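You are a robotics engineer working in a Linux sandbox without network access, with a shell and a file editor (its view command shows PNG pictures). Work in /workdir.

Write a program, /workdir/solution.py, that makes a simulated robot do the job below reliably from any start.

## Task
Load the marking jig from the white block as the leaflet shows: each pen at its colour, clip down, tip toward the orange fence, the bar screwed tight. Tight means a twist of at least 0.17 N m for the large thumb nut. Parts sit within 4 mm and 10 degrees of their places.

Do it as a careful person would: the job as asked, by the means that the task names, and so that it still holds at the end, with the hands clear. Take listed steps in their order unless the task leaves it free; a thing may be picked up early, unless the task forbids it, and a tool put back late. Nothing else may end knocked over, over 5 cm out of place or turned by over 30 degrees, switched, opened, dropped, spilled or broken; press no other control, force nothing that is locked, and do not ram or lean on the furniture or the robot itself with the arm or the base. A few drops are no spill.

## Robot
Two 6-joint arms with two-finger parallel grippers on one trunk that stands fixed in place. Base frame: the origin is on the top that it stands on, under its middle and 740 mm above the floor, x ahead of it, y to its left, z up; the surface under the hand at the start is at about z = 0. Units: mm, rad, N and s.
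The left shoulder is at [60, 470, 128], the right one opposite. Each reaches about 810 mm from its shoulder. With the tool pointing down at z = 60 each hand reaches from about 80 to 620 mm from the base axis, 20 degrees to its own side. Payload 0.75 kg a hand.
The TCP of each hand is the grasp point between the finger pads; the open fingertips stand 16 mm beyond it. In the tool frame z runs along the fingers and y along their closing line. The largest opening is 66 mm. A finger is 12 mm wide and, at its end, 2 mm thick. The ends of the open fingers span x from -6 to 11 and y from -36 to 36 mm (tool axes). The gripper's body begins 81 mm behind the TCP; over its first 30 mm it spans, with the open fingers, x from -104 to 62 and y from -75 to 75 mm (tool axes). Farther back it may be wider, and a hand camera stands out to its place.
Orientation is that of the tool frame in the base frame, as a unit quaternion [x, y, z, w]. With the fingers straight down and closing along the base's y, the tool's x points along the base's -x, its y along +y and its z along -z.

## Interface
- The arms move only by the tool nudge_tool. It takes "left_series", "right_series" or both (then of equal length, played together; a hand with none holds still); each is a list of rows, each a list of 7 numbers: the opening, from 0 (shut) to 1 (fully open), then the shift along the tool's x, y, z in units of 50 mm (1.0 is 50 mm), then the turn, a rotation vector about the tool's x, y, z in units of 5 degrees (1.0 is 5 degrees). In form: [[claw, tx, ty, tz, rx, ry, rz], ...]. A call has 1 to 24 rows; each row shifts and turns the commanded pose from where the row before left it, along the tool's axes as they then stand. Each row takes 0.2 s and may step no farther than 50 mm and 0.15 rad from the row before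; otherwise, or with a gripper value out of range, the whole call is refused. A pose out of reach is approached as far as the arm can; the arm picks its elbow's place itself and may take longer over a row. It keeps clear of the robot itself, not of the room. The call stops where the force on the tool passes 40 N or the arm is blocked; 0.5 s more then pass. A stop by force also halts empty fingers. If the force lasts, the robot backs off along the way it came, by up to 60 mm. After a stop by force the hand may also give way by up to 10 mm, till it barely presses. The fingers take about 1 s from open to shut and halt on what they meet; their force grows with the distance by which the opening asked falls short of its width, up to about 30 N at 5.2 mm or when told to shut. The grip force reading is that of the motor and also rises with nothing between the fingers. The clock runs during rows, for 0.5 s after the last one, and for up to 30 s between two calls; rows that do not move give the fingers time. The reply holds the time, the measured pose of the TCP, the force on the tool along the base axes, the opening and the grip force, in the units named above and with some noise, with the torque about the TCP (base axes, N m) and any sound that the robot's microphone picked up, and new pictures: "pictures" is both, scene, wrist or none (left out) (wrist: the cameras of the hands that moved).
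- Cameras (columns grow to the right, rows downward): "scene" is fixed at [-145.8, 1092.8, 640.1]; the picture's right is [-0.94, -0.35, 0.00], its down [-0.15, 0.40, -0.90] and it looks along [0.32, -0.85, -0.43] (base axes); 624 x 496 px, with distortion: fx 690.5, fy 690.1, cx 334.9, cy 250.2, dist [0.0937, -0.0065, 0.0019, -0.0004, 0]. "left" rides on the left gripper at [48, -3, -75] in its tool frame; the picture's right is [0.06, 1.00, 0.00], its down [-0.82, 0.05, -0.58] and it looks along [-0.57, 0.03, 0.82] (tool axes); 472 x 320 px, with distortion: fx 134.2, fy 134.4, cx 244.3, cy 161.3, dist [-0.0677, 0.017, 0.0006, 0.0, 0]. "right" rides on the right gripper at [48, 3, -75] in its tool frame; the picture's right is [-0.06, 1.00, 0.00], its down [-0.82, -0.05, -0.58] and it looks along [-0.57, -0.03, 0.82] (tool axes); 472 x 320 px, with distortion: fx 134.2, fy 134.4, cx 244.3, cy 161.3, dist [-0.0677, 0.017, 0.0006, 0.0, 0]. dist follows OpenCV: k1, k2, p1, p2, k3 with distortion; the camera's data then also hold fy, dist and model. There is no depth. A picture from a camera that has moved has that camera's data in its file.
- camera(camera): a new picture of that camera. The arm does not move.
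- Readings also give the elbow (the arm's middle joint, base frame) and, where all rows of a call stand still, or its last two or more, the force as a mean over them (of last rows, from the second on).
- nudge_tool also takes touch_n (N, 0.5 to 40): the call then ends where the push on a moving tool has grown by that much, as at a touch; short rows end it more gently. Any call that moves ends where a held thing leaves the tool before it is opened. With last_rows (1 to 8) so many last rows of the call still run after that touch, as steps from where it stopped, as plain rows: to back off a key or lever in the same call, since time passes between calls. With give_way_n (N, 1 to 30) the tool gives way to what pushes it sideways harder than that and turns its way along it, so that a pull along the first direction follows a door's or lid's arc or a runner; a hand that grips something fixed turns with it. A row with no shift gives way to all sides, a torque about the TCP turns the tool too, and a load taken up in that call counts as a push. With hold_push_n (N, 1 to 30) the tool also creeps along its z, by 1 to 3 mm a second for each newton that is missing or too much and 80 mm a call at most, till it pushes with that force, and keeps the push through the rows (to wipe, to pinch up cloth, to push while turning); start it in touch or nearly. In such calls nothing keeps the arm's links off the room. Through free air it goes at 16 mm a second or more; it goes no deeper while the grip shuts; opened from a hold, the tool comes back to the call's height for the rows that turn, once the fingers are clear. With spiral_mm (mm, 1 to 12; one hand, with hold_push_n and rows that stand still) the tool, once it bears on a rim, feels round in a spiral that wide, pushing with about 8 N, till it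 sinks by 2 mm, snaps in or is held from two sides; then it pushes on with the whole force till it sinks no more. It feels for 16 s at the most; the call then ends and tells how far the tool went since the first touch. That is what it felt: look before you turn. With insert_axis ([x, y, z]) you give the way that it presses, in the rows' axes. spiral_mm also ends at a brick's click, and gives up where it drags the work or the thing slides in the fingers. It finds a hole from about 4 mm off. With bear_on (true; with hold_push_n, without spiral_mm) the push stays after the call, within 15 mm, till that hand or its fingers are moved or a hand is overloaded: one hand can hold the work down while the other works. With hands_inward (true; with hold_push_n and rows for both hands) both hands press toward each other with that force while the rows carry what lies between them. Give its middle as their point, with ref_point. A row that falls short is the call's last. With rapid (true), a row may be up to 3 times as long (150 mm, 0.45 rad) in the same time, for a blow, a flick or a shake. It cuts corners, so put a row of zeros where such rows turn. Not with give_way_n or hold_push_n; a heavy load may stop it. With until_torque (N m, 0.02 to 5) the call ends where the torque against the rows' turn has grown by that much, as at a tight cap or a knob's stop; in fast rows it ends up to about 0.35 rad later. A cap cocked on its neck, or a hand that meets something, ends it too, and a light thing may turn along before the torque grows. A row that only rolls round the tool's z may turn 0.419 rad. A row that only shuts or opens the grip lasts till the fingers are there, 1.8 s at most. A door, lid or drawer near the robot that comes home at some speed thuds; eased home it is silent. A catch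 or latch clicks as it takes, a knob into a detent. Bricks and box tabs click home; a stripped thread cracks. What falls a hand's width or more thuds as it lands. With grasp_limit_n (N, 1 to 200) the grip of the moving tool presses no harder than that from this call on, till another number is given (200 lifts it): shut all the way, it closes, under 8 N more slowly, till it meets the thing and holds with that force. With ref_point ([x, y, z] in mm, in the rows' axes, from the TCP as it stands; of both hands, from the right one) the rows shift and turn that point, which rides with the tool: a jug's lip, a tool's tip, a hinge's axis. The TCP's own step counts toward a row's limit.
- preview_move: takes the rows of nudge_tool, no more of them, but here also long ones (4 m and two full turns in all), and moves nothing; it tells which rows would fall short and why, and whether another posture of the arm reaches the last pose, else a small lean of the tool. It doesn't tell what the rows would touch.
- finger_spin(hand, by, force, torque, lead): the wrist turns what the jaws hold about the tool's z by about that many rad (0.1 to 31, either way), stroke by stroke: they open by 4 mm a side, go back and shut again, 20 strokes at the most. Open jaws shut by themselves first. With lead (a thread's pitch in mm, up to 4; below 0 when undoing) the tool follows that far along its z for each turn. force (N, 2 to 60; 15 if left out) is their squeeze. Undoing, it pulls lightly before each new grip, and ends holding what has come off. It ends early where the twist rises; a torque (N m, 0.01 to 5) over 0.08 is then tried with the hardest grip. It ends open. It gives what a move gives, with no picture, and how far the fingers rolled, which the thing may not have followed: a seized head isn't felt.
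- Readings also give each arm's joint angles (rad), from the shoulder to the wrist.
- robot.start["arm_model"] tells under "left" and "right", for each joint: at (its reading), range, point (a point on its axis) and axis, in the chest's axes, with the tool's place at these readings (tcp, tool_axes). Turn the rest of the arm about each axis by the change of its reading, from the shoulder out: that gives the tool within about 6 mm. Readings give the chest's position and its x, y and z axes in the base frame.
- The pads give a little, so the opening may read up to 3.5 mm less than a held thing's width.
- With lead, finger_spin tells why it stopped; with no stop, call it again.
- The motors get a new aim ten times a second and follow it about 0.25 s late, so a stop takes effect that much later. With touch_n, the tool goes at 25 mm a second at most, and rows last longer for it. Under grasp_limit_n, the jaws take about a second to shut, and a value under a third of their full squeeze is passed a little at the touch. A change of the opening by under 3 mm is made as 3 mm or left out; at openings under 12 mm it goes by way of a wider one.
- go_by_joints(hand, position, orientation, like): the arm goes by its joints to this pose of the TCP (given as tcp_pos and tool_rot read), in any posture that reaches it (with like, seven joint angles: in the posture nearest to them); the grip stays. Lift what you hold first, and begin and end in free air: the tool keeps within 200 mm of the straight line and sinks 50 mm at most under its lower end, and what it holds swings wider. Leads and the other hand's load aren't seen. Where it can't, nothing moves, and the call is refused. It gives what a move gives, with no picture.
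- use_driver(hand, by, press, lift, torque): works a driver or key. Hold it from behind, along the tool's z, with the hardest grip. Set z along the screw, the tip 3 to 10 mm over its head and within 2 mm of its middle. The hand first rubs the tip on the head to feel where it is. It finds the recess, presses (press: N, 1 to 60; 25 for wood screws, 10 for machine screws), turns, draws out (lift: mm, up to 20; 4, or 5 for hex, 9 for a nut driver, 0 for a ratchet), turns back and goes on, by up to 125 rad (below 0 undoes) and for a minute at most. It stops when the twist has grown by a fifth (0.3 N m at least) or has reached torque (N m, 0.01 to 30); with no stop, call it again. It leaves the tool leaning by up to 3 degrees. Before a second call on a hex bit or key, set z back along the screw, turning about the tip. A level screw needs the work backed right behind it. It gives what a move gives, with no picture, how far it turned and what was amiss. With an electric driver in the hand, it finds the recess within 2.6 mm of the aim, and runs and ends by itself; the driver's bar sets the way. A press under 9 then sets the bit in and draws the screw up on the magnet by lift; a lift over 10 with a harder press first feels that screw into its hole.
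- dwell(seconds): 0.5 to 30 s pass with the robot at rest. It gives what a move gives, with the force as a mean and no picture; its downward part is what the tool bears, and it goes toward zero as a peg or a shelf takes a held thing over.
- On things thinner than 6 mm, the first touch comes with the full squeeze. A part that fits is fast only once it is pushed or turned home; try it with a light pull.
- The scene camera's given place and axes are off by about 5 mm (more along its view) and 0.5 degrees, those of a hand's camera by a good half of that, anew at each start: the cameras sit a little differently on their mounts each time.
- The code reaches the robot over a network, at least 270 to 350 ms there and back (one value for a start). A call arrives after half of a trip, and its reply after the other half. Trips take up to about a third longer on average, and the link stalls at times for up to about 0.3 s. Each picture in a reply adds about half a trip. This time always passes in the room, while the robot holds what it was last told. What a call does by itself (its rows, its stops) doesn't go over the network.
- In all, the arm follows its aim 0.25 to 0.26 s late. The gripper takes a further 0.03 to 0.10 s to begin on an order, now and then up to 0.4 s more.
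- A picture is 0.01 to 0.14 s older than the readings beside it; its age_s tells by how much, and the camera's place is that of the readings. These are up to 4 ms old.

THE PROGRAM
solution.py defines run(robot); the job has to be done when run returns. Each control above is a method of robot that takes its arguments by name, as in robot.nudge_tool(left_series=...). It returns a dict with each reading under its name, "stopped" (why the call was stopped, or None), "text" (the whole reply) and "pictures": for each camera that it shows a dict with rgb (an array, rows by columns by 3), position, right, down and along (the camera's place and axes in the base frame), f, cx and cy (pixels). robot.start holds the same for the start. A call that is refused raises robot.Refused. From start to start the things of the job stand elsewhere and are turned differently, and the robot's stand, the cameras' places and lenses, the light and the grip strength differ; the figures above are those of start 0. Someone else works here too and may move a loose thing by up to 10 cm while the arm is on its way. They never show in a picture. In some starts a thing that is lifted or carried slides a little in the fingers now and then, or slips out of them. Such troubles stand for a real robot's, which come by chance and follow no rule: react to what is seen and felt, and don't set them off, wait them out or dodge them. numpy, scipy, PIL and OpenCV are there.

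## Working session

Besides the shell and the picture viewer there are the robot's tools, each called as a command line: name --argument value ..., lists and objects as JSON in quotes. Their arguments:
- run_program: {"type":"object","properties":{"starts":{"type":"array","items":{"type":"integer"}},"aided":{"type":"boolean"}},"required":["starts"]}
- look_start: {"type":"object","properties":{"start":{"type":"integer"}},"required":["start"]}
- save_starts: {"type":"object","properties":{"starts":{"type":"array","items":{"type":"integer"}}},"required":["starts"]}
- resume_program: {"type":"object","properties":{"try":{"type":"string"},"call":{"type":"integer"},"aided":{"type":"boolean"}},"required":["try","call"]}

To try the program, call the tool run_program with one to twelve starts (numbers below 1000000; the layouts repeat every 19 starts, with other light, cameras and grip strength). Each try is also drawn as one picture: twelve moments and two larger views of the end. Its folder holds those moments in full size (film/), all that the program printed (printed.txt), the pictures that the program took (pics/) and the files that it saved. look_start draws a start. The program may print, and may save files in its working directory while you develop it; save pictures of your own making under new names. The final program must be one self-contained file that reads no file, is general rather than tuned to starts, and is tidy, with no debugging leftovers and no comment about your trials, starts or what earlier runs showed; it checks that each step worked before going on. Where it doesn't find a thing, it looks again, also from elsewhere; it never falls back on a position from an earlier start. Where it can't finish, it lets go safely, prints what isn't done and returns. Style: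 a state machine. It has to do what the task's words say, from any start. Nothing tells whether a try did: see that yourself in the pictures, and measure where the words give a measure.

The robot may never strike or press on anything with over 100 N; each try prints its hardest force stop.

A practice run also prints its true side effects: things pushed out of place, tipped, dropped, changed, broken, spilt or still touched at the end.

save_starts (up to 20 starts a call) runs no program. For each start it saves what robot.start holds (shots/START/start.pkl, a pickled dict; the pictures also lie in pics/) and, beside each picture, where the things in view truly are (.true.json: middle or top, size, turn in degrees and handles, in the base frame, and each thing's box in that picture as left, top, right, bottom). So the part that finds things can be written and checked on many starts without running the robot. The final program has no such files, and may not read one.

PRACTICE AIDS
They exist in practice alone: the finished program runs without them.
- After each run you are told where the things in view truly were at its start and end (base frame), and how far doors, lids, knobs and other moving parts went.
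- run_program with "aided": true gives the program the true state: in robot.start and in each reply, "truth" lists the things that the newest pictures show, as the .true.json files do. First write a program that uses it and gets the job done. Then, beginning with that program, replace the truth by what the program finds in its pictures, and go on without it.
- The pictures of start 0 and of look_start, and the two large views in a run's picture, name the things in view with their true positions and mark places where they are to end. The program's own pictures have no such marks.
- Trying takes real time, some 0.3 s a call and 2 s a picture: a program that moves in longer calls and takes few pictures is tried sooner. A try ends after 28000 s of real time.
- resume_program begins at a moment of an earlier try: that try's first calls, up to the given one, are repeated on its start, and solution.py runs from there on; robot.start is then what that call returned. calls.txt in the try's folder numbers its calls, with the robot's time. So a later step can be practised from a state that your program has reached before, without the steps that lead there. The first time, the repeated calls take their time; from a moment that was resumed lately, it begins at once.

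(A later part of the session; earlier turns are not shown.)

```bash
cd /workdir && cat src/c_arm.py
```

```text
# ----------------------------------------------------------------------------- the arms

SHOULDER = np.array([60.0, 470, 128])
JOINT_POINTS = np.array([[0, 0, 0], [0, 0, 0], [59.55, 0, 300], [59.55, 0, 500], [59.55, 0, 600], [59.55, 0, 705]])
STRETCHED_TCP = np.array([59.55, 0, 799.8])
MOVING_JOINTS = [0, 1, 3, 4, 5, 6]
JOINT_LOW = np.array([-3.03, -1.79, 0.06, -3.03, -1.81, -3.03])
JOINT_HIGH = np.array([3.03, 1.2, 3.08, 3.03, 2.18, 3.03])
FULL_OPENING = 66.0
CAMERA_MOUNTS = {"left": Pose((47.58, -2.75, -74.49), turn((-0.4898, -0.4612, 1.4597))),
                 "right": Pose((47.62, 2.89, -75.85), turn((-0.469, -0.4977, 1.5746)))}
# One finger in the tool frame, y counted from its pad: sharp edges of its outline, and all that it hides.
FINGER_EDGES = [((9.91, 2.65, 11.54), (16.99, 20.87, -26.44), 14), ((1.07, -0.01, 15.98), (6.99, 0.16, 16.45), 3),
                ((-22.83, 6.05, -43.39), (-2.13, 0.27, 12.54), 20), ((25.36, 17.45, -43.83), (25.66, 22.73, -43.68), 4)]
FINGER_OUTLINE = np.array([(-0.9, 0, 15.8), (9, 0.2, 16.6), (18.4, 24.5, -34), (26, 25.4, -43.6), (26, 26, -50),
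                           (22, 27, -57), (20, 28, -69), (0, 28, -85), (-25, 0, -85), (-25.3, 3, -58), (-25.3, 6.7, -50)])


def lattice(corners, gap=12.0):
    """Points about `gap` apart on all lines between these corners."""
    corners = np.asarray(corners, float)
    points = np.vstack([np.linspace(a, b, int(np.linalg.norm(a - b) / gap) + 2)
                        for i, a in enumerate(corners) for b in corners[:i]])
    return points[np.unique((points / (0.6 * gap)).round(), axis=0, return_index=True)[1]]


def block_points(xs, ys, zs):
    return lattice([(x, y, z) for x in xs for y in ys for z in zs], 20)


FINGER_POINTS = np.vstack([lattice([(-1, 0, 16), (9, 0, 16), (9, 2, 16), (-1, 2, 16), (18, 25, -34), (-20, 22, -36)], 7),
                           block_points((-25, 26), (5, 27), (-43, -70))])
HAND_POINTS = np.vstack([block_points((-25, 25), (-75, 75), (-72, -105)), block_points((46, 66), (-12, 12), (-74, -94)),
                         block_points((-108, -50), (-21, 21), (-95, -138)), block_points((-30, 30), (-30, 30), (-110, -225))])
# How far the aim must lead each joint as it falls or rises (the shoulder's per metre of reach), and the doubt in that.
FRICTION = np.array([[-0.0025, -0.095, -0.013, -0.003, -0.005, -0.003], [0.0025, -0.006, 0.003, 0.003, 0.004, 0.003]])
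FRICTION_DOUBT = np.array([0.003, 0.04, 0.012, 0.004, 0.008, 0.004])


def robot_body(berth):
    """The camera pole and the arms' feet in the base frame, as wide as the arms shun them, and this much wider."""
    mast = [(33 + berth) * heading(k * np.pi / 4) + Z * 100 for k in range(8)]
    body = [post(0, 0, 62 + berth, (0, 60), "black"), post(0, 0, 53 + berth, (60, 125), "black"),
            Prism(mast, np.array([-200, 0, 600]), "black")]
    return body + [post(SHOULDER[0], side * SHOULDER[1], radius + berth, (0, top), "black")
                   for side in (1, -1) for radius, top in ((102, 110), (62, 170))]


def hand_points(opening):
    finger = FINGER_POINTS + Y * opening / 2
    return np.vstack([finger, finger * (1, -1, 1), HAND_POINTS])


class Chain:
    """Kinematics of one arm in the base frame."""

    def __init__(self, side):
        self.sign = -1 if side == "left" else 1
        self.shoulder = SHOULDER * (1, -self.sign, 1)
        self.axes = np.array([Z * self.sign, Y, Y, Z * self.sign, Y, Z * self.sign])

    def links(self, q):
        """Pose of the tool, and a point on each joint's axis with that axis."""
        link, points, axes = Pose(self.shoulder), [], []
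        for axis, point, angle in zip(self.axes, JOINT_POINTS, q):
            points.append(link.outer(point))
            axes.append(link.R @ axis)
            rotation = turn(axis * angle)
            link = link @ Pose(point - rotation @ point, rotation)
        return link @ Pose(STRETCHED_TCP), np.array(points), np.array(axes)

    def tool(self, q):
        return self.links(q)[0]

    def jacobian(self, q):
        tool, points, axes = self.links(q)
        return np.vstack([np.cross(axes, tool.p - points).T, axes.T])

    def joints(self, tool):
        """Joint angles for this pose, with the elbow up and the wrist bent down; None if it is too far."""
        wrist = tool.outer((0, 0, -199.8)) - self.shoulder
        upper, kink = np.hypot(59.55, 300), np.arctan2(59.55, 300)
        bend = (wrist @ wrist - upper ** 2 - 300 ** 2) / (600 * upper)
        if abs(bend) > 0.995:
            return None
        bend, bearing = np.arccos(bend), np.arctan2(wrist[1], wrist[0])
        lift = (np.arctan2(np.hypot(*wrist[:2]), wrist[2]) - kink
                - np.arctan2(300 * np.sin(bend), upper + 300 * np.cos(bend)))
        forearm = turn(Z * bearing) @ turn(Y * (lift + bend + kink))
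        a, b, c = Rotation.from_matrix(forearm.T @ tool.R).as_euler("ZYZ")
        return np.array([self.sign * bearing, lift, bend + kink, self.sign * a, b, self.sign * c])


def joint_gap(a, b):
    """Roughly how far the hand moves between two sets of joint angles."""
    return np.linalg.norm((a - b) * (450, 450, 400, 200, 220, 100))


def find_way(start, goal, clear, lifts):
    """Corners of a clear way in joint space: from either end grows a tree, first straight up, then at random."""
    chance = np.random.default_rng(0)
    low = np.maximum(np.minimum(start, goal) - (0.2, 0.6, 0.6, 0.3, 0.4, 0.1), JOINT_LOW)
    high = np.minimum(np.maximum(start, goal) + (0.2, 0.1, 0.1, 0.3, 0.4, 0.1), JOINT_HIGH)
    trees = [[start]], [[goal]]
    way = [start, goal] if clear(start, goal) else None
    for k in range(1200):
        if way:
            break
        own, other, seeds = trees[k % 2], trees[1 - k % 2], lifts[k % 2]
        wish = seeds[k // 2] if k // 2 < len(seeds) and seeds[k // 2] is not None else chance.uniform(low, high)
        branch = min(own, key=lambda path: joint_gap(path[-1], wish))
        node = branch[-1] + (wish - branch[-1]) * min(1, 150 / joint_gap(branch[-1], wish))
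        if clear(branch[-1], node):
            own.append(branch + [node])
            back = min(other, key=lambda path: joint_gap(path[-1], node))
            if clear(node, back[-1]):
                way = (own[-1] + back[::-1])[::1 - 2 * (k % 2)]
    for _ in range(2 if way and len(way) > 2 else 0):
        rest, way = [way[0]] + [q for a, b in zip(way, way[1:]) for q in ((a + b) / 2, b)], []
        while rest:
            far = next((k for k in range(len(rest) - 1, 0, -1) if clear(way[0], rest[k])), 0) if way else 0
            way, rest = [rest[far]] + way, rest[far + 1:]
    return way


class Arm:
    """An arm that learns from its camera where it truly is, and from its readings how it trails its aim."""

    STRAY = spread(0.9, 0.25)       # what fixed joint offsets leave unexplained

    def __init__(self, robot, side, station):
        self.robot, self.side, self.station, self.chain = robot, side, station, Chain(side)
        self.note(robot.start)
        self.aim = self.q.copy()
        self.opening = self.width
        self.mount = CAMERA_MOUNTS[side]
        # Shift of the base, offsets of the six joints, and the stray of the tool near the last picture.
        self.error = np.zeros(15)
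        self.error_cov = np.diag(np.r_[150, 150, 3, 0.3, [0.05] * 5, [0] * 6] ** 2)
        self.error_cov[9:, 9:] = self.STRAY
        self.seen_at = self.q.copy()
        self.oriented = self.located = False    # whether any picture, and the last one, showed where the station is
        self.friction = FRICTION.copy()
        self.direction = np.zeros(6)
        self.berth = 0                          # grows whenever the arm has shied from the robot's own body
        self.load, self.held = None, None       # the thing in the fingers, and its pose in the tool frame

    def call(self, control, **arguments):
        try:
            return getattr(self.robot, control)(**arguments)
        except self.robot.Refused as refusal:
            raise Trouble(f"{control} was refused: {refusal}") from refusal

    def note(self, reply):
        self.q = np.array(reply[self.side + "_joint angles"])[MOVING_JOINTS]
        read = Pose(reply[self.side + "_tcp_pos"], Rotation.from_quat(reply[self.side + "_tool_rot"]).as_matrix())
        jacobian = self.chain.jacobian(self.q)[:3]
        self.q += np.linalg.solve(jacobian.T @ jacobian + 300 ** 2 * np.eye(6),
                                  jacobian.T @ (read.p - self.chain.tool(self.q).p))
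        self.width = reply[self.side + "_gripper_width"]
        self.reply = reply

    # ---- where the tool truly is

    def nearness(self, q):
        return np.exp(-np.linalg.norm(q - self.seen_at) / 1.2)

    def pose(self, q=None):
        q = self.q if q is None else q
        return self.chain.tool(q + self.error[3:9]).moved(self.error[:3]).nudged(self.error[9:] * self.nearness(q))

    def solve(self, pose):
        """The joint readings at which the tool truly has this pose; None if there are none."""
        stray = np.zeros(6)
        for _ in range(3):
            q = self.chain.joints(pose.nudged(-stray).moved(-self.error[:3]))
            if q is None:
                return None
            q = q - self.error[3:9]
            stray = self.error[9:] * self.nearness(q)
        return q if (q > JOINT_LOW).all() and (q < JOINT_HIGH).all() else None

    def picture(self):
        """A new picture, posed in the tool frame, with the fingers masked."""
        camera = Camera(self.call("camera", camera=self.side)["pictures"][self.side]).at(self.mount)
        for side in (1, -1):
            camera.hide((FINGER_OUTLINE + Y * self.width / 2) * (1, side, 1), 3)
        camera.hide([(0, -90, -69), (0, 90, -69), (0, 90, -110), (0, -90, -110)])
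        return camera

    def fit_mount(self, camera):
        """Finds where the camera sits on the hand from the outline of the fingers."""
        points, directions = [], []
        for start, end, count in FINGER_EDGES:
            for side in (1, -1):
                points += list((np.linspace(start, end, count) + Y * self.width / 2) * (1, side, 1))
                directions += [np.subtract(start, end) * (side, 1, side)] * count
        points, directions = np.array(points), np.array(directions)
        self.mount = locate_camera(camera.at(CAMERA_MOUNTS[self.side]),
                                   lambda seen, _: Edges(seen, points, directions, np.ones_like(points)),
                                   spread(2.5, 0.25), 30)[0].pose

    def sensitivity(self):
        """How the camera's pose changes with each part of the error."""
        lever = np.eye(6)
        lever[:3, 3:] = np.cross(np.eye(3), self.pose().R @ self.mount.p).T
        return lever @ np.hstack([np.eye(6)[:, :3], self.chain.jacobian(self.q + self.error[3:9]), np.eye(6)])

    def forget(self):
        """Lets the stray fade by how far the arm has gone since the last picture."""
        fade = np.r_[np.ones(9), np.full(6, 0.95 * self.nearness(self.q))]
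        self.error, self.error_cov = self.error * fade, self.error_cov * np.outer(fade, fade)
        self.error_cov[9:, 9:] += (1 - fade[-1] ** 2) * self.STRAY
        self.seen_at = self.q.copy()

    def learn(self, camera, cov):
        """Iterated Kalman update of the error from a located camera."""
        before = self.error.copy()
        for _ in range(4):
            slopes = self.sensitivity()
            gain = self.error_cov @ slopes.T @ np.linalg.inv(slopes @ self.error_cov @ slopes.T + cov)
            self.error = before + gain @ (camera.pose.minus(self.pose() @ self.mount) + slopes @ (self.error - before))
        self.error_cov = self.error_cov - gain @ slopes @ self.error_cov

    def look(self):
        """Takes a picture, corrects the arm by the station in it, and returns it posed in the station frame."""
        camera = self.picture()
        plain = camera.mask
        for prism in self.carried():
            camera.hide_prism(prism)
        self.forget()
        camera = camera.at(self.pose() @ self.mount)
        if not self.oriented:
            located, match = self.station.find(camera)
        else:
            slopes = self.sensitivity()
            located, match = self.station.locate(camera, 3 * slopes @ self.error_cov @ slopes.T + spread(0.5, 0.15), 16)
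        self.located = match.count >= 50 and match.good >= 0.5
        trace(self, camera, located, match)
        if self.located:
            self.oriented = True
            self.learn(located, 2 * match.cov + spread(0.12, 0.03))
        camera = camera.at(self.pose() @ self.mount)
        camera.mask = plain
        return camera

    # ---- moving

    def trail(self, q, direction):
        """How far the aim must lead each joint that moves in this direction."""
        reach = np.hypot(*(self.chain.tool(q).outer((0, 0, -100)) - self.chain.shoulder)[:2]) / 1000
        scale = np.array([1, reach, 1, 1, 1, 1])
        return np.where(direction > 0, self.friction[1], np.where(direction < 0, self.friction[0], 0)) * scale, scale

    def rows(self, aims):
        """Rows of nudge_tool that lead the aim through these joint angles."""
        rows, last = [], self.chain.tool(self.aim)
        for aim in aims:
            pose = self.chain.tool(aim)
            step = (last.inverse() @ pose).minus(Pose(np.zeros(3)))
            rows.append([min(self.opening / FULL_OPENING, 1), *(step[:3] / 50), *(step[3:] / (5 * DEG))])
            last = pose
        return [[float(value) for value in row] for row in rows]

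    def strides(self, a, b):
        """How many rows it takes from one aim to the next."""
        step = self.chain.tool(b).minus(self.chain.tool(a))
        return int(max(np.linalg.norm(step[:3]) / 46, np.linalg.norm(step[3:]) / 0.14)) + 1

    def nudge(self, rows, aim, **options):
        """Runs rows that end at this aim; tells whether they ran to their end. Only a twist may stop them."""
        self.note(self.call("nudge_tool", **{self.side + "_series": rows}, **options))
        stopped = self.reply["stopped"]
        if "out of reach" in self.reply["text"]:
            stopped = f"the {self.side} hand fell short of its aim"
            self.berth += 6 * ("body" in self.reply["text"])
        self.aim = (self.q if stopped else aim).copy()
        trace_move(self, aim)
        if stopped and not ("until_torque" in options and "torque" in stopped):
            self.wake()
            raise Trouble(stopped)
        return not stopped

    def send(self, aims, **options):
        aims = [q for a, b in zip([self.aim] + aims, aims) for q in np.linspace(a, b, self.strides(a, b) + 1)[1:]]
        for first in range(0, len(aims), 24):
            part = aims[first:first + 24]
            self.nudge(self.rows(part), part[-1], **options)

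    def lead(self, path):
        """The aims that take the joints along a path, each leading by the friction that it meets."""
        aims, last, lead = [], self.q, self.aim - self.q
        for q in path:
            moving = np.abs(q - last) > 0.0004
            self.direction = np.where(moving, np.sign(q - last), self.direction)
            lead = np.where(moving, self.trail(q, self.direction)[0], lead)
            aims.append(q + lead)
            last = q
        return aims

    def paced(self, corners, pace):
        """Joint angles row by row along straight lines in joint space, easing in and out."""
        fine = np.vstack([corners[0]] + [np.linspace(a, b, 9)[1:] for a, b in zip(corners, corners[1:])])
        poses = [self.chain.tool(q) for q in fine]
        steps = np.array([b.minus(a) for a, b in zip(poses, poses[1:])])
        cost = np.max([np.linalg.norm(steps[:, :3], axis=1) / pace, np.abs(np.diff(fine, axis=0)).max(1) / 0.15,
                       np.linalg.norm(steps[:, 3:], axis=1) / 0.125], axis=0)
        cost = np.r_[0, np.cumsum(cost + 1e-9)]
        count = int(np.ceil(cost[-1])) + 2
        speed = np.minimum(np.minimum(np.arange(count) + 1, np.arange(count, 0, -1)), 2.5)
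        marks = np.cumsum(speed) / speed.sum() * cost[-1]
        return np.array([np.interp(marks, cost, joint) for joint in fine.T]).T

    def reach(self, pose):
        q = self.solve(pose)
        if q is None:
            raise Trouble(f"the {self.side} hand cannot reach {pose.p.round()}")
        return q

    def travel(self, corners, pace=30):
        """Goes through these joint angles and learns the friction from where it comes to rest."""
        path = self.paced([self.q] + list(corners), pace)
        aims = self.lead(path)
        self.send(aims + aims[-1:])
        steady = (path[-1] - path[max(len(path) - 6, 0)]) * self.direction > 0.012
        self.learn_friction(steady & (np.abs(self.q - path[-1]) < 0.03), 0.15)

    def learn_friction(self, joints, rate):
        """Takes note of how far these joints, which have just come to rest, trail their aim."""
        trailing = (self.aim - self.q) / self.trail(self.q, self.direction)[1]
        telling = joints & (self.direction == [[-1], [1]])
        self.friction = np.clip(self.friction + rate * telling * (trailing - self.friction),
                                FRICTION - FRICTION_DOUBT, FRICTION + FRICTION_DOUBT)

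    def carried(self):
        return self.load.prisms(self.held) if self.load else []

    def outline(self):
        """Points on the hand and its load in the tool frame."""
        return np.vstack([hand_points(max(self.opening, self.width))] + [lattice(p.corners, 8) for p in self.carried()])

    def obstacles(self, but=None):
        """All that the hand must keep off; a pen that is missing may stand in any free hole."""
        prisms = self.station.obstacles(but) + [prism.placed(Pose(self.error[:3])) for prism in robot_body(self.berth)]
        if len(self.station.all("pen")) + bool(self.load and self.load.kind == "pen") < len(HOLES):
            prisms += [prism.placed(standing(hole, 0)) for hole in self.station.free_holes() for prism in SHAPES["pen"]]
        return Solids(prisms)

    def ease(self, *poses):
        """How far the joints stay from their limits and from awkward postures at these poses."""
        qs = [self.solve(pose) for pose in poses]
        if any(q is None for q in qs):
            return -1.0
        qs = np.array(qs)
        return min((qs - JOINT_LOW).min(), (JOINT_HIGH - qs).min(), qs[:, 2].min() - 0.5, qs[:, 4].min() - 0.3)

    def swing(self, pose, pace=40):
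        """Goes to this pose by the joints, on a way that keeps the hand and its load clear."""
        if not self.load:
            with contextlib.suppress(Trouble):
                self.anchor()
        goal, obstacles, points = self.reach(pose), self.obstacles(), self.outline()
        ends = [self.pose().outer(points), pose.outer(points)]
        spare = [np.minimum(obstacles.clearance(end), 4) - 1 for end in ends]

        def clear(a, b):
            for q in np.linspace(a, b, int(joint_gap(a, b) / 14) + 2)[::-1]:
                there = self.pose(q).outer(points)
                needed = np.min([room + 0.15 * np.linalg.norm(there - end, axis=1) for room, end in zip(spare, ends)], 0)
                if (obstacles.clearance(there) < np.minimum(needed, 22)).any():
                    return False
            return True

        lifts = [[self.solve(end.moved(Z * rise)) for rise in (20, 45, 80, 120)] for end in (self.pose(), pose)]
        way = find_way(self.q, goal, clear, lifts)
        if way is None:
            raise Trouble(f"the {self.side} hand finds no clear way to {pose.p.round()}")
        self.travel(way[1:], pace)

    def slide(self, pose, pace=15):
        """Goes to this pose in a straight line."""
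        start = self.pose()
        step = pose.minus(start)
        count = int(np.linalg.norm(step * (1, 1, 1, 150, 150, 150)) / 25) + 1
        self.travel([self.reach(start.nudged(step * (k + 1) / count)) for k in range(count)], pace)

    def wriggle(self, pose):
        """Creeps to this pose while the shoulder and the wrist sway, so that holes find their pins."""
        rows = np.arange(1, 37)
        path = np.linspace(self.q, self.reach(pose), len(rows) + 1)[1:]
        for joint, sway, period in ((0, 0.003, 6), (4, 0.006, 9)):
            path[:, joint] += sway * np.minimum(rows / 15, 1) * np.sin(2 * np.pi * rows / period)
        self.send(self.lead(path))

    def settle(self, pose, within=(1.0, 1.0, 1.5), degrees=(1.2, 1.2, 1.2), tries=6):
        """Nudges the tool until it is this near to the pose, along and about the station's axes."""
        goal, weights = self.reach(pose), 1 / np.r_[within, np.multiply(degrees, DEG)]
        for _ in range(tries):
            miss, start = pose.minus(self.pose()), self.q
            if (np.abs(miss * weights) < 1).all():
                break
            slopes = self.chain.jacobian(start) * weights[:, None]
            step = np.linalg.solve(slopes.T @ slopes + np.eye(6) / 0.03 ** 2, slopes.T @ (miss * weights))
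            needed = np.linalg.norm(slopes * step, axis=0) > 0.35
            self.direction = np.where(needed, np.sign(step), self.direction)
            fresh, harder = start + step + self.trail(goal, self.direction)[0], self.aim + 0.5 * step
            pushed = np.where(step > 0, np.maximum(fresh, harder), np.minimum(fresh, harder))
            aim = np.where(needed, np.clip(pushed, fresh - FRICTION_DOUBT, fresh + FRICTION_DOUBT), self.aim)
            self.send([aim, aim])
            self.learn_friction(needed & ((self.q - start) * self.direction > 0.002), 0.4)
            trace_settle(self, pose, miss)

    def steady(self):
        """Puts the aim midway in the joints' friction, so that the tool stays put as its load changes."""
        self.send([self.q + self.friction.mean(0) * self.trail(self.q, self.direction)[1]])

    def anchor(self):
        """Gives the aim anew as a whole, since rows are steps whose small errors add up."""
        tool = self.chain.tool(self.aim)
        self.note(self.call("go_by_joints", hand=self.side, position=tool.p.tolist(), like=np.insert(self.aim, 2, 0).tolist(),
                            orientation=Rotation.from_matrix(tool.R).as_quat().tolist()))

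    def wake(self):
        """Takes up a known aim a little above where the tool is."""
        self.aim = self.q - (0, 0.04, 0, 0, 0, 0)
        self.anchor()

    def roll(self, angle, stride, **options):
        """Rolls the tool about its own z; tells whether it got there."""
        count = int(abs(angle) / stride) + 1
        row = [self.opening / FULL_OPENING, 0, 0, 0, 0, 0, float(angle / count / (5 * DEG))]
        for first in range(0, count, 24):
            rows = [row] * min(24, count - first)
            if not self.nudge(rows, self.aim + np.eye(6)[5] * self.chain.sign * angle * len(rows) / count, **options):
                return False
        return True

    def overlook(self, target, distance):
        """Looks at the target from this far, as nearly from above as the arm can; None if it cannot."""
        away = unit((target - self.error[:3] - self.chain.shoulder) * (1, 1, 0))
        obstacles, points = self.obstacles(), self.outline()
        for tilt in np.arange(0, 37, 12) * DEG:
            for front in (-X, Y, -Y):
                axes = Pose.from_axes(target, front, away * np.sin(tilt) - Z * np.cos(tilt))
                pose = axes @ Pose(-self.mount.p - Z * distance)
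                if self.ease(pose) > 0.08 and obstacles.clearance(pose.outer(points)).min() > 15:
                    self.swing(pose)
                    return self.look()
        return None

    # ---- holding

    def shut(self, width, force=200):
        """Shuts the fingers on a thing that should be this wide."""
        self.opening = 0
        self.send([self.aim] * 2, grasp_limit_n=force)
        if abs(self.width - width) > 3.5:
            raise Trouble(f"the {self.side} fingers shut to {self.width} mm instead of {width}")

    def open(self, opening):
        self.opening = opening
        self.send([self.aim] * 2)

    def take(self, thing, held):
        self.station.things.remove(thing)
        self.load, self.held, thing.seat = thing, held, None

    def leave(self, opening, pose, seat=None):
        """Lets go of the load, which then has this pose."""
        self.open(opening)
        thing, self.load = self.load, None
        thing.pose, thing.seat = pose, seat
        self.station.things.append(thing)
```

```bash
cd /workdir && cat src/d_sight.py; cat src/dev.py src/x12.py
```

```text
# ----------------------------------------------------------------------------- seeing the loose things

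class Plan:
    """A picture laid flat on a level plane, as balanced colours in cells that run along x and y."""

    def __init__(self, camera, z, xs, ys, cell):
        self.cell = cell
        self.points = np.stack(np.meshgrid(np.arange(*xs, cell), np.arange(*ys, cell), [z], indexing="ij"), -1)[:, :, 0]
        colours, self.visible = camera.read(camera.project(self.points))
        self.colours = np.maximum(colours / balanced(camera), 0.01).astype(np.float32)
        self.glare = np.clip((colours[..., 1] - 232) / 15, 0, 1)

    def mean(self, values, inner, outer):
        """Mean of the values in a ring about each cell."""
        steps = np.arange(-int(outer / self.cell), int(outer / self.cell) + 1) * self.cell
        radii = np.hypot(steps[:, None], steps)
        ring = ((radii >= inner) & (radii <= outer)).astype(np.float32)
        return cv2.filter2D(values.astype(np.float32), -1, ring / ring.sum())

    def roundness(self, values, radius):
        """For each cell, the share of a circle about it across which the values rise outwards."""
        slopes = np.array(np.gradient(cv2.GaussianBlur(values, None, 0.4 / self.cell), self.cell))
        slopes /= np.hypot(np.linalg.norm(slopes, axis=0), 0.03)
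        steps = np.arange(-int(radius / self.cell) - 3, int(radius / self.cell) + 4) * self.cell
        outward = np.array(np.meshgrid(steps, steps, indexing="ij")) / radius
        ring = np.abs(np.linalg.norm(outward, axis=0) - 1) * radius < 0.4
        return sum(cv2.filter2D(slope, -1, part * ring / ring.sum()) for slope, part in zip(slopes, outward))

    def stripe(self, values, length, width):
        """Score and pose (y along it) of the stripe of this size that stands out most from what lies around it."""
        size = int(np.hypot(*values.shape))
        middle, best = np.array(values.shape) / 2, (-np.inf, None)
        signed = ((values - 0.3) * self.visible).astype(np.float32)
        for yaw in np.arange(-90, 90, 2) * DEG:
            axes = turn(Z * yaw)[:2, :2]
            warp = np.c_[axes, middle - axes @ (size / 2, size / 2)][::-1][:, [1, 0, 2]]
            turned = cv2.warpAffine(signed, warp, (size, size), flags=cv2.INTER_LINEAR | cv2.WARP_INVERSE_MAP)
            inside, around = (cv2.blur(turned, (int(length / self.cell + more) | 1, int(width / self.cell + more) | 1))
                              for more in (0, 8))
            score = 1.7 * inside - around
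            cell = np.array(np.unravel_index(score.argmax(), score.shape))
            if score.max() > best[0]:
                offset = (middle + axes @ (cell - size / 2)) * self.cell
                best = score.max(), Pose(self.points[0, 0] + np.r_[offset, 0], turn(Z * yaw))
        return best

    def sketch(self, eye, prisms):
        """The colours that these prisms should give, painted from the lowest to the highest."""
        colours = np.ones_like(self.colours)
        for prism in sorted(prisms, key=lambda prism: prism.corners[:, 2].max()):
            flat = eye + (prism.corners - eye) * (eye - self.points[0, 0])[2] / np.maximum(eye[2] - prism.corners[:, 2:], 10)
            cells = ((flat - self.points[0, 0])[:, 1::-1] / self.cell).round().astype(np.int32)
            cv2.fillConvexPoly(colours, cv2.convexHull(cells), np.divide(PAINT[prism.paint], PAINT["table"]).tolist())
        return colours


def colour_name(colour, dark):
    """Name of a balanced colour; one without a tint is black below this brightness."""
    r, g, b = colour / (colour.max() + 0.15)
    strengths = dict(red=r - max(g, b), green=g - max(r, b), blue=b - max(r, g))
    name = max(strengths, key=strengths.get)
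    return name if strengths[name] > 0.15 else "black" if colour.mean() < dark else "grey"


def plain_colour(camera, solids, points, dark):
    """Name of the colour at those points that are in plain view; None if they are few."""
    colours, visible = camera.read(camera.project(points))
    sight = points - camera.pose.p
    clear = (visible > 0) & (solids.cast(camera.pose.p, unit(sight))[0] > np.linalg.norm(sight, axis=1) - 4)
    return colour_name(np.median(colours[clear], 0) / balanced(camera), dark) if clear.sum() >= 10 else None


def strip_colour(camera, solids, slot):
    points = np.array([(STRIP_X + dx, SLOT_Y[slot] + dy, PLATE_TOP) for dx in (-3, 0, 3) for dy in (-5, -2, 2, 5)])
    return plain_colour(camera, solids, points, 0.6)


def barrel_colour(camera, solids, hole):
    front = unit((camera.pose.p - HOLES[hole]) * (1, 1, 0))
    points = np.array([HOLES[hole] + Z * z + 5.4 * front + side * np.cross(Z, front)
                       for z in range(56, 126, 3) for side in (-2, 0, 2)])
    return plain_colour(camera, solids, points, 0.42)


def hole_is_empty(camera, hole):
    """Whether a view from right above shows the dark inside of this hole."""
    points = np.array([HOLES[hole] + Z * BLOCK_TOP + radius * heading(angle) for radius in (1, 2.5, 4) for angle in range(12)])
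    return np.percentile((camera.read(camera.project(points))[0] / balanced(camera)).mean(-1), 80) < 0.35


def leaning(hole, top, z):
    """The point at this height on the axis of the pen in this hole, whose top has this middle."""
    foot = HOLES[hole] + Z * PEN_PIVOT_Z
    return foot + (top - foot) * (z - PEN_PIVOT_Z) / (top[2] - PEN_PIVOT_Z)


def pen_top(camera, hole):
    """How round a standing pen's top shows from right above, and its middle."""
    x, y, _ = HOLES[hole]
    plan = Plan(camera, PEN_SHOULDER_Z, (x - 18, x + 18), (y - 18, y + 18), 0.25)
    score = plan.roundness(plan.colours.mean(-1), PEN_RADIUS) * (np.linalg.norm(plan.points[..., :2] - (x, y), axis=-1) < 9)
    return score.max(), plan.points[np.unravel_index(score.argmax(), score.shape)]


def clip_signs(camera, middle):
    """For each degree about this point of a pen's axis, how much a narrow clip darkens the block behind it."""
    rings = np.array([[middle + radius * heading(angle * DEG) for angle in range(360)] for radius in np.arange(7.2, 9.4, 0.3)])
    shades = gaussian_filter1d(camera.read(camera.project(rings))[0].mean(2), 3, mode="wrap") + 1
    return (np.minimum(np.roll(shades, 18, 1), np.roll(shades, -18, 1)) / shades - 1).mean(0)


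def rough_nuts(camera):
    """Places of the brass-coloured spots of a nut's size, the clearest first."""
    plan = Plan(camera, 12, (-60, 505), (-420, 420), 2.0)
    r, g, b = np.moveaxis(plan.colours, -1, 0)
    hue = (g - b) / np.maximum(r - b, 0.01)
    brass = (r - b > 0.3 * r) & (r > 0.25) & (hue > 0.58) & (hue < 1.2) & (plan.visible > 0)
    below = camera.pose.p + (plan.points - camera.pose.p) * camera.pose.p[2] / (camera.pose.p[2] - 12)
    on_tape = brass & (np.abs(below[..., 1] - np.mean(TAPE_Y)) < 12)
    if on_tape.any():
        brass &= ~on_tape | (hue < max(np.median(hue[on_tape]), 0.8) - 0.05)
    score, places = plan.mean(brass, 0, 12), []
    while score.max() > 0.55:
        place = plan.points[np.unravel_index(score.argmax(), score.shape)]
        distances = np.linalg.norm(plan.points - place, axis=-1)
        places.append(plan.points[brass & (distances < 17)].mean(0))
        score[distances < 24] = 0
    return places


def nut_plan(camera, top):
    """The level plane about a nut's top, how yellow it is in each cell, and the cells near its middle."""
    plan = Plan(camera, top[2], (top[0] - 27, top[0] + 27), (top[1] - 27, top[1] + 27), 0.3)
    r, _, b = np.moveaxis(plan.colours, -1, 0)
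    return plan, np.clip(((r - b) / r - 0.08) / 0.3, 0, 1), np.linalg.norm(plan.points - top, axis=-1) < 10


def nut_hole(camera, top):
    """Middle of the hole in a nut whose top is near this point and at its height; None if it does not show.

    The top may mirror the lamp, so glare counts as brass."""
    plan, yellow, near = nut_plan(camera, top)
    chroma = plan.colours[..., 0] - plan.colours[..., 2] * (1 - 0.55 * plan.glare)
    brass = (plan.mean(np.maximum(yellow, plan.glare), 5, 10) > 0.7) & (plan.mean(yellow, 0, 16) > 0.1)
    sure = near & brass & (plan.roundness(chroma, 3.1) > 0.55)
    depth = sure * (1 - plan.mean(chroma, 0, 3.1) / np.maximum(plan.mean(chroma, 4, 6), 0.05))
    return plan.points[depth > 0.9 * depth.max()].mean(0) if depth.max() > 0.15 else None


def nut_is_flipped(camera, hole):
    """Whether a slanted view shows the narrow collar about this hole, rather than the wide head."""
    plan, yellow, _ = nut_plan(camera, hole)
    rim = np.linalg.norm(plan.points - hole - 10.9 * unit((hole - camera.pose.p) * (1, 1, 0)), axis=-1) < 0.8
    print("   rim", np.maximum(yellow, plan.glare)[rim].mean().round(2))
    return np.maximum(yellow, plan.glare)[rim].mean() < 0.6


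def nut_on_stud(camera, stud):
    """Height of the middle of the nut on this stud, from where a slanted view shows its hole; None if there is none."""
    hole = nut_hole(camera, stud + Z * (NUT_HALF + (NUT_STARTED_Z + NUT_HOME_Z) / 2))
    if hole is None:
        return None
    sight = (hole - camera.pose.p) / np.linalg.norm((hole - camera.pose.p)[:2])
    top = hole + sight * ((stud - hole)[:2] @ sight[:2])
    return top[2] - NUT_HALF if np.linalg.norm((top - stud)[:2]) < 1.8 else None


def nut_from_above(camera, place, solids):
    """Pose of the nut near this place: upright if its hole shows, else on its side by the step of its outline."""
    floor = np.median(solids.heights(place + 5 * np.array([0 * X, X, -X, Y, -Y])))
    top = camera.pose.p + (place - camera.pose.p) * (floor + 15 - camera.pose.p[2]) / (place - camera.pose.p)[2]
    hole = nut_hole(camera, top)
    if hole is not None:
        return Pose(hole - Z * NUT_HALF)
    plan, yellow, near = nut_plan(camera, top)
    offsets, best = plan.points[35:-34, 35:-34] - top, (0.15, None)
    for angle in np.arange(0, 360, 4) * DEG:
        along, across = offsets @ heading(angle), np.abs(offsets @ heading(angle + np.pi / 2))
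        shape = ((np.abs(along) < 7.5) & (across < np.where(along > -3.5, 12.5, 8.3))).astype(np.float32)
        score = near * cv2.filter2D(yellow - 0.6, -1, shape / shape.sum())
        if score.max() > best[0]:
            middle = plan.points[np.unravel_index(score.argmax(), score.shape)] - Z * 2.5
            best = score.max(), Pose.from_axes(middle, Z, heading(angle))
    return best[1]


def rough_bar(camera, prisms, z):
    """Score and pose of the long dark stripe at about this height that the known prisms explain least."""
    plan = Plan(camera, z, (130, 560), (-440, 330), 3.0)
    known = cv2.erode(plan.sketch(camera.pose.p, prisms).max(-1), np.ones((3, 3))) < 0.65
    return plan.stripe(np.clip((0.52 - plan.colours.max(-1)) / 0.15, 0, np.where(known, 0.35, 1)), 320, 20)


def at_rest(pose, solids, length, radius):
    """The pose of a rod (y along it) with the height and slope at which it lies on what is under it."""
    steps = np.linspace(-length / 2, length / 2, 80)
    heights = np.max([solids.heights(pose.outer(steps[:, None] * Y + side * X)) for side in (-4, 0, 4)], 0)
    slope = min(np.linspace(-0.5, 0.5, 201), key=lambda slope: (heights - slope * steps).max() + abs(slope))
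    across = np.cross(pose.R[:, 1], Z)
    middle = np.r_[pose.p[:2], (heights - slope * steps).max() + radius]
    return Pose.from_axes(middle, across, np.cross(across, np.cross(Z, across) + Z * slope))


def locate_bar(camera, pose, others, lengthways=4.0):
    """Corrects the pose of the bar where it lies; None if it is not there."""
    solids = Solids(others)
    for share, reach in ((1, 16), (0.4, 8)):
        pose = at_rest(pose, solids, 316, BAR_HALF)
        prior = own_spread(pose, (4 * share, lengthways * share, 0.5), (0.2, 0.2, 1.5 * share))
        pose, match = locate_thing(camera, BAR, pose, others, prior, reach)
    print("   bar", pose.p, match.count, round(match.good, 2))
    return at_rest(pose, solids, 316, BAR_HALF) if match.count > 30 and match.good > 0.55 else None


def bar_on_studs(camera, seat, others):
    """Whether the bar lies flat at this pose."""
    pose, match = locate_thing(camera, BAR, seat, others, spread((1, 1, 3), (1, 1, 0.5)), 10)
    print("   bar seat", pose.minus(seat) / [1, 1, 1, DEG, DEG, DEG], match.count, round(match.good, 2))
    return match.good > 0.35 and (np.abs(pose.minus(seat)) < (2, 2.5, 5.5, 2 * DEG, 1, DEG)).all()


def bar_shift(camera, pose, span):
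    """How far along itself the bar lies from this pose, by the hole and end next to the camera; None if they do not show."""
    way = np.sign(pose.inner(camera.pose.p)[1])
    across, along = np.meshgrid(np.arange(-7.5, 7.6, 0.5), np.arange(-22, 19, 0.5))
    radii = np.hypot(across, along)
    body, hole, beyond = (radii > 5) & (along < 11), radii < 2.8, along > 14.5
    best = 0.8, None
    for shift in np.arange(-span, span + 0.1, 0.5):
        points = np.stack([across, way * (BAR_HOLE + along) + shift, np.full_like(along, BAR_HALF)], -1)
        colours, visible = camera.read(camera.project(pose.outer(points)))
        own = np.median(colours[body], 0)
        unlike = np.minimum(np.abs(colours - own).max(-1) / (0.4 * own.mean() + 1), 1)
        score = unlike[hole].mean() + unlike[beyond].mean() - 3 * unlike[body].mean()
        if visible.all() and score > best[0]:
            best = score, shift
    return best[1]


def own_spread(pose, shift, angle):
    """Covariance of a pose from deviations along and about its own axes."""
    axes = np.kron(np.eye(2), pose.R)
    return axes @ spread(shift, angle) @ axes.T


def facing(camera, pose):
    """The pen's pose rolled so that its x axis points away from the camera."""
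    return Pose.from_axes(pose.p, pose.p - camera.pose.p, pose.R[:, 2])


def pen_edges(camera, pose, colour):
    """The outline of a pen, the ends of its barrel and the dots on its back."""
    rows = []       # point, direction, and 1 or -1 where it gets brighter towards the tip or the button
    for (z0, r0), (z1, r1), count in (((-54, 5.9), (8, 5.9), 16), ((8, 5.7), (49, 5.7), 12),
                                      ((53, 4.9), (68, 1.8), 10), ((-68, 2.7), (-62, 2.7), 3)):
        rows += [(0, side * r, z, 0, side * (r1 - r0), z1 - z0, 0) for side in (1, -1)
                 for z, r in np.linspace((z0, r0), (z1, r1), count)]
    ends = 4 if colour == "grey" else 16
    for z, radius, width, count, sign in ((50.5, 5.7, 0.7, ends, 1), (-55.7, 5.9, 0.7, ends, -1),
                                          (70.3, 0.5, 1, 4, 0), (-70, 2.7, 0.5, 4, 0)):
        rows += [(-radius * np.cos(a), radius * np.sin(a), z, np.sin(a), np.cos(a), 0, sign) for a in np.linspace(-width, width, count)]
    rows += [(-5.9, 0, z - 2 * sign, 0, 1, 0, sign) for z in 11.1 + 10.3 * np.arange(4) for sign in (1, -1)]
    rows, pose = np.array(rows), facing(camera, pose)
    edges = Edges(camera, pose.outer(rows[:, :3]), rows[:, 3:6] @ pose.R.T)
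    forward = ((camera.project(edges.points + pose.R[:, 2]) - edges.pixels) * edges.across).sum(1)
    edges.contrast = (np.sign(forward) * rows[:, 6])[:, None] * np.ones(3)
    return edges.subset(camera.read(edges.pixels)[1] > 0)


def fit_pen(camera, start, colour, shift, angle, reach):
    """Corrects a pen's pose within these deviations: away from the camera, sideways and lengthways."""
    def view(step, _):
        return pen_edges(camera, start.nudged(step), colour), start.nudged(step).p

    match = Match(view, own_spread(facing(camera, start), shift, (*angle, 0.01)), reach)
    return start.nudged(match.step), match


def locate_pen(camera, pose, colour, across, along, pitch):
    """Corrects a pen's place and direction, searching first sideways and then lengthways."""
    depth, fits = 0.3 * along, []
    for side in (pose, fit_pen(camera, pose, colour, (0.1, across, 0.1), (across, 0.1), 12)[0]):
        for start in (side, fit_pen(camera, side, colour, (depth, 0.2, along), (0.2, pitch), 24)[0]):
            fits.append(fit_pen(camera, start, colour, (depth, across, along), (across, pitch), 0))
    return max(fits, key=lambda fit: fit[1].good - 0.02 * np.linalg.norm(fit[0].p - pose.p) / along)


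def locate_held_pen(camera, pose, colour, outward, sure):
    """Corrects the pose of a pen that may have slid in the fingers: most likely outward, else, unless sure, in any way."""
    starts = [pose.moved(outward * slide) for slide in (0, 3.5)]
    if not sure:
        starts += [(facing(camera, pose) @ Pose(along * Z, turn(Y * pitch * DEG))).moved(outward * slide)
                   for slide in (-4, 1, 6) for along in (-6, 0, 6) for pitch in (-7, 0, 7)]
    fits = [fit_pen(camera, start, colour, (2, 0.4, 2), (0.4, 1 if sure else 2.5), reach) for start in starts for reach in (0, 12)]
    return max(fits, key=lambda fit: fit[1].good - 0.008 * np.linalg.norm(fit[0].p - pose.p))


def pen_in_slot(camera, slot, colour):
    """Pose of the pen at this slot (None if none shows), and whether it lies deep in it."""
    pose, match = locate_pen(camera, lying(slot), colour, 1.5, 3, 1)
    miss = pose.minus(lying(slot))
    print("   seat", slot, miss / [1, 1, 1, DEG, DEG, DEG], round(match.good, 2), colour, lying_colour(camera, pose))
    if match.good < 0.55:
        return None, False
    return pose, (np.abs(miss) < (3.4, 1.6, 2.8, 1, 2.2 * DEG, 1.4 * DEG)).all()


def rough_pens(camera, prisms, middle, span):
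    """Poses (y along them) of the stripes of a pen's size that the known prisms do not explain, the clearest first."""
    plan = Plan(camera, 20, (middle[0] - span, min(middle[0] + span, 520)), (max(middle[1] - span, -360), middle[1] + span), 1.5)
    sketch, near = plan.sketch(camera.pose.p, prisms), np.ones((5, 5))
    low, high = cv2.erode(sketch, near), cv2.dilate(sketch, near)
    odd = np.maximum(0.45 * low - plan.colours, plan.colours - 1.25 * high).max(-1) / 0.1
    tinted = (np.ptp(plan.colours, axis=-1) - np.ptp(sketch, axis=-1)) / plan.colours.max(-1)
    tinted *= cv2.dilate(np.ptp(sketch, axis=-1), near) < 0.25
    shade = plan.colours.mean(-1)
    ribbed = np.ptp([cv2.erode(shade, near), cv2.dilate(shade, near)], axis=0) / cv2.dilate(shade, near)
    ribbed *= cv2.dilate((high - low).max(-1), near) < 0.05
    values, poses = np.clip(np.max([odd, (tinted - 0.2) / 0.2, (ribbed - 0.12) / 0.2], 0), 0, 1), []
    r, g, b = np.moveaxis(plan.colours, -1, 0)
    values *= (r - b < 0.3 * r) | (g - b < 0.2 * (r - b))       # no pen is orange or yellow
    while len(poses) < 3:
        score, pose = plan.stripe(values, 120, 11)
        print("   stripe", round(score, 2), pose.p, round(np.arctan2(*pose.R[1::-1, 1]) / DEG))
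        if score < 0.15:
            break
        poses.append(pose)
        values[(np.abs(pose.inner(plan.points)[..., :2]) < (12, 75)).all(-1)] = 0
    return poses


def find_pen(camera, stripe, colour, solids):
    """Pose of the pen that lies about along this stripe, whichever way it points; None if there is none."""
    fits = []
    for way in (Y, -Y):
        pose = at_rest(stripe, solids, 116, PEN_RADIUS) @ Pose.from_axes((0, 0, 0), -Z, way)
        for across, along, pitch in ((4, 12, 4), (1.5, 4, 2)):
            pose, match = locate_pen(camera, pose, colour, across, along, pitch)
        fits.append((match.good * (match.count > 60), pose))
    good, pose = max(fits, key=lambda fit: fit[0])
    print("   pen", colour, [round(g, 2) for g, _ in fits], pose.p, pose.R[:, 2], lying_colour(camera, pose))
    return pose if good > 0.6 else None


def level(pen):
    """The frame of a lying pen with y towards its tip and z upwards."""
    across = np.cross(pen.R[:, 2], Z)
    return Pose.from_axes(pen.p, across, np.cross(across, pen.R[:, 2]))


def lying_colour(camera, pose):
    points = facing(camera, pose).outer([(-5.5, side, z) for z in range(-48, 5, 4) for side in (-3.5, -2, 2, 3.5)])
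    colours, visible = camera.read(camera.project(points))
    return colour_name(np.median(colours[visible > 0], 0) / balanced(camera), 0.42) if visible.sum() >= 10 else None


def locate_easel(camera, others):
    """Pose of the leaflet's easel, by the outline of the bright sheet; None if that is not clear."""
    camera = copy.copy(camera)
    for prism in others + [box((300, 478), (-140, 140), (15, 16), "white"), box((300, 456), (205, 305), (47, 48), "white")]:
        camera.hide_prism(prism, 2)
    corners = np.array([(0, -210, 1), (0, 210, 1), (193, 210, 265), (193, -210, 265), (0, -210, 1)])
    points = np.vstack([np.linspace(a, b, 42)[1:-1] for a, b in zip(corners, corners[1:])])
    directions = np.repeat(np.diff(corners, axis=0), 40, 0)

    def fit(start):
        def view(step, _):
            pose = start.nudged(step)
            edges = Edges(camera, pose.outer(points), directions @ pose.R.T)
            inward = camera.project(pose.outer(0.99 * points + 0.01 * points.mean(0))) - edges.pixels
            edges.contrast = np.sign((inward * edges.across).sum(1))[:, None] * np.array([1, 0.8, -0.3])
            return edges.subset(camera.read(edges.pixels)[1] > 0), pose.p

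        match = Match(view, spread((14, 30, 1), (0.3, 0.5, 3)), 30)
        return start.nudged(match.step), match

    fits = [fit(Pose((505, y, 0))) for y in (-20, 20, 60, 100, 140)]
    pose, match = max(fits, key=lambda found: (found[1].good - 0.5) * found[1].count)
    return pose if match.good > 0.6 and match.count > 25 else None


import pickle, time
np.set_printoptions(precision=2, suppress=True, linewidth=200)
import builtins, os
say = builtins.print
def print(*a, **k):
    if os.path.exists("/workdir/build.sh") and os.getcwd().startswith("/workdir") and "runs" not in os.getcwd() and __name__ == "lib":
        return say(*a, **k)
    with open("log.txt", "a") as f: say(*a, file=f, **k)
COUNT = [0]
def overlay(camera, match=None, k=3):
    im = np.clip(camera.rgb * (0.75 + 0.25 * camera.mask[..., None]), 0, 255).astype(np.uint8)
    im = cv2.resize(im, None, fx=k, fy=k, interpolation=cv2.INTER_CUBIC)
    if match is not None and hasattr(match, "edges"):
        for p, ok in zip(match.edges.pixels, match.fits):
            cv2.circle(im, tuple((((p + .5) * k - .5) * 16).round().astype(int)), 16, (0, 255, 0) if ok else (255, 0, 255), -1, cv2.LINE_AA, 4)
    return im[..., ::-1]
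def slim(camera):
    c = copy.copy(camera); c.rgb = camera.rgb.astype(np.uint8); c.mask = camera.mask.astype(np.uint8)
    d = dict(c.__dict__); d["pose"] = (c.pose.p, c.pose.R); return d
OFFSET = np.zeros(3)
def truths(arm):
    return [dict(t, centre=np.array(t["centre"]) - OFFSET) for t in getattr(arm, "last_truth", None) or []]
def trace(arm, camera, located, match):
    COUNT[0] += 1
    tool = (located.pose @ arm.mount.inverse()).minus(camera.pose @ arm.mount.inverse())
    note = ""
    if arm.load and truths(arm):
        c = arm.pose().outer(arm.held.p)
        t = min(truths(arm), key=lambda t: np.linalg.norm(t["centre"] - c))
        note = f"HELD {t['name'][-3:]} {arm.pose().R.T @ (t['centre'] - c)} tilt {t['tilt']} yaw {t['yaw']}"
    print(f"look {COUNT[0]} {arm.side} t={arm.reply['t']:.0f} n={match.count} good={match.good:.2f} tool {tool[:3].round(1)} {(tool[3:]/DEG).round(1)}", note)
    c = copy.copy(located); c.mask = arm.last_mask
    pickle.dump(dict(cam=slim(c), side=arm.side, q=arm.q, width=arm.width, mount=(arm.mount.p, arm.mount.R), truth=truths(arm), error=arm.error, tool_before=(arm.pose().p, arm.pose().R),
                     strip=arm.station.strip, things=[(t.kind, t.pose.p, t.pose.R, t.colour, t.seat) for t in arm.station.things if t.pose],
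                     held=arm.load and (arm.load.kind, arm.held.p, arm.held.R, arm.load.colour)), open(f"look{COUNT[0]:03d}.pkl", "wb"))
def trace_settle(arm, pose, miss):
    m = pose.minus(arm.pose())
    print("      settle", miss[:3].round(1), "->", m[:3].round(1), (m[3:] / DEG).round(1))
def trace_move(arm, aim):
    r = arm.reply
    with open("moves.pkl", "ab") as f: pickle.dump(dict(side=arm.side, aim=aim, q=arm.q.copy(), dir=arm.direction.copy(), t=r["t"], F=r[arm.side + "_ft_force"], T=r[arm.side + "_torque"], stopped=r["stopped"], load=bool(arm.load), w=arm.width, text=r["text"][-200:]), f)
    if r["stopped"]: print("      STOP", r["t"], r["stopped"])
    if "heard" in r["text"] or "sound" in r["text"]: print("      SOUND", r["t"], r["text"][-160:])
def trace_state(job, state):
    if all(a.oriented for a in job.arms.values()) and not job.station.strip:
        OFFSET[:2] = (-sum(a.error[:2] for a in job.arms.values()) / 100).round() * 50
    if state.__name__ not in ("decide", "choose_pen"):
        print("==", state.__name__, "t", max(a.reply["t"] for a in job.arms.values()), "calls", CALLS[0], "cpu", round(time.process_time()), job.plan[0] if isinstance(job.plan, tuple) else "")
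CALLS = [0]
_call, _picture = Arm.call, Arm.picture
def call(self, control, **k):
    CALLS[0] += 1
    r = _call(self, control, **k)
    if control == "camera": self.last_truth = r.get("truth")
    return r
def picture(self):
    c = _picture(self); self.last_mask = c.mask; return c
Arm.call, Arm.picture = call, picture
_run = run
def run(robot):
    import traceback
    try: _run(robot)
    except Exception: print(traceback.format_exc()); say(traceback.format_exc()[-600:])
    lines = [l for l in open("log.txt") if not l.startswith((" ", "look", "=="))]
    say("".join(l[:150].rstrip() + "\n" for l in lines[:6] + lines[6:][-2:]))

import random
CHANCE = dict(pen=0, bar=1.0, nut=1.0)
SPAN = dict(pen=(3, 40), bar=(8, 30), nut=(6, 24))
STOP_AT = None
_take, _nudge = Arm.take, Arm.nudge
DICE = random.Random(0)
LAST = [False]
LEFT = dict(pen=4, bar=2, nut=2)
def take(self, thing, held):
    stray = thing.kind == "pen" and not thing.seat
    _take(self, thing, held)
    self.drop_in = None
    if not stray and LEFT[thing.kind] > 0 and DICE.random() < CHANCE[thing.kind]:
        self.drop_in = DICE.randint(*SPAN[thing.kind])
    if not stray: LAST[0] = False
def nudge(self, rows, aim, **options):
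    if self.load and getattr(self, "drop_in", None) is not None:
        if len(rows) > self.drop_in:
            k, self.drop_in = self.drop_in, None
            LEFT[self.load.kind] -= 1
            rows = rows[:k] + [[0.1 + self.width / 66, 0, 0, 0, 0, 0, 0]] * 2 + [[0.0] * 7] * 2
            self.note(self.call("nudge_tool", **{self.side + "_series": rows}))
            where = self.pose() @ self.held
            self.wake()
            raise Trouble(f"TEST DROP {self.load.colour or self.load.kind} row {k} at {where.p.round()} {where.R[:, 2]} w {self.width}")
        self.drop_in -= len(rows)
    return _nudge(self, rows, aim, **options)
Arm.take, Arm.nudge = take, nudge
_wake_up = Job.wake_up
def wake_up(self):
    DICE.seed(int(np.asarray(self.robot.start["pictures"]["left"]["rgb"]).sum()))
    return _wake_up(self)
Job.wake_up = wake_up
if STOP_AT:
    def finish_early(self): print("early finish")
    setattr(Job, STOP_AT, finish_early)
```

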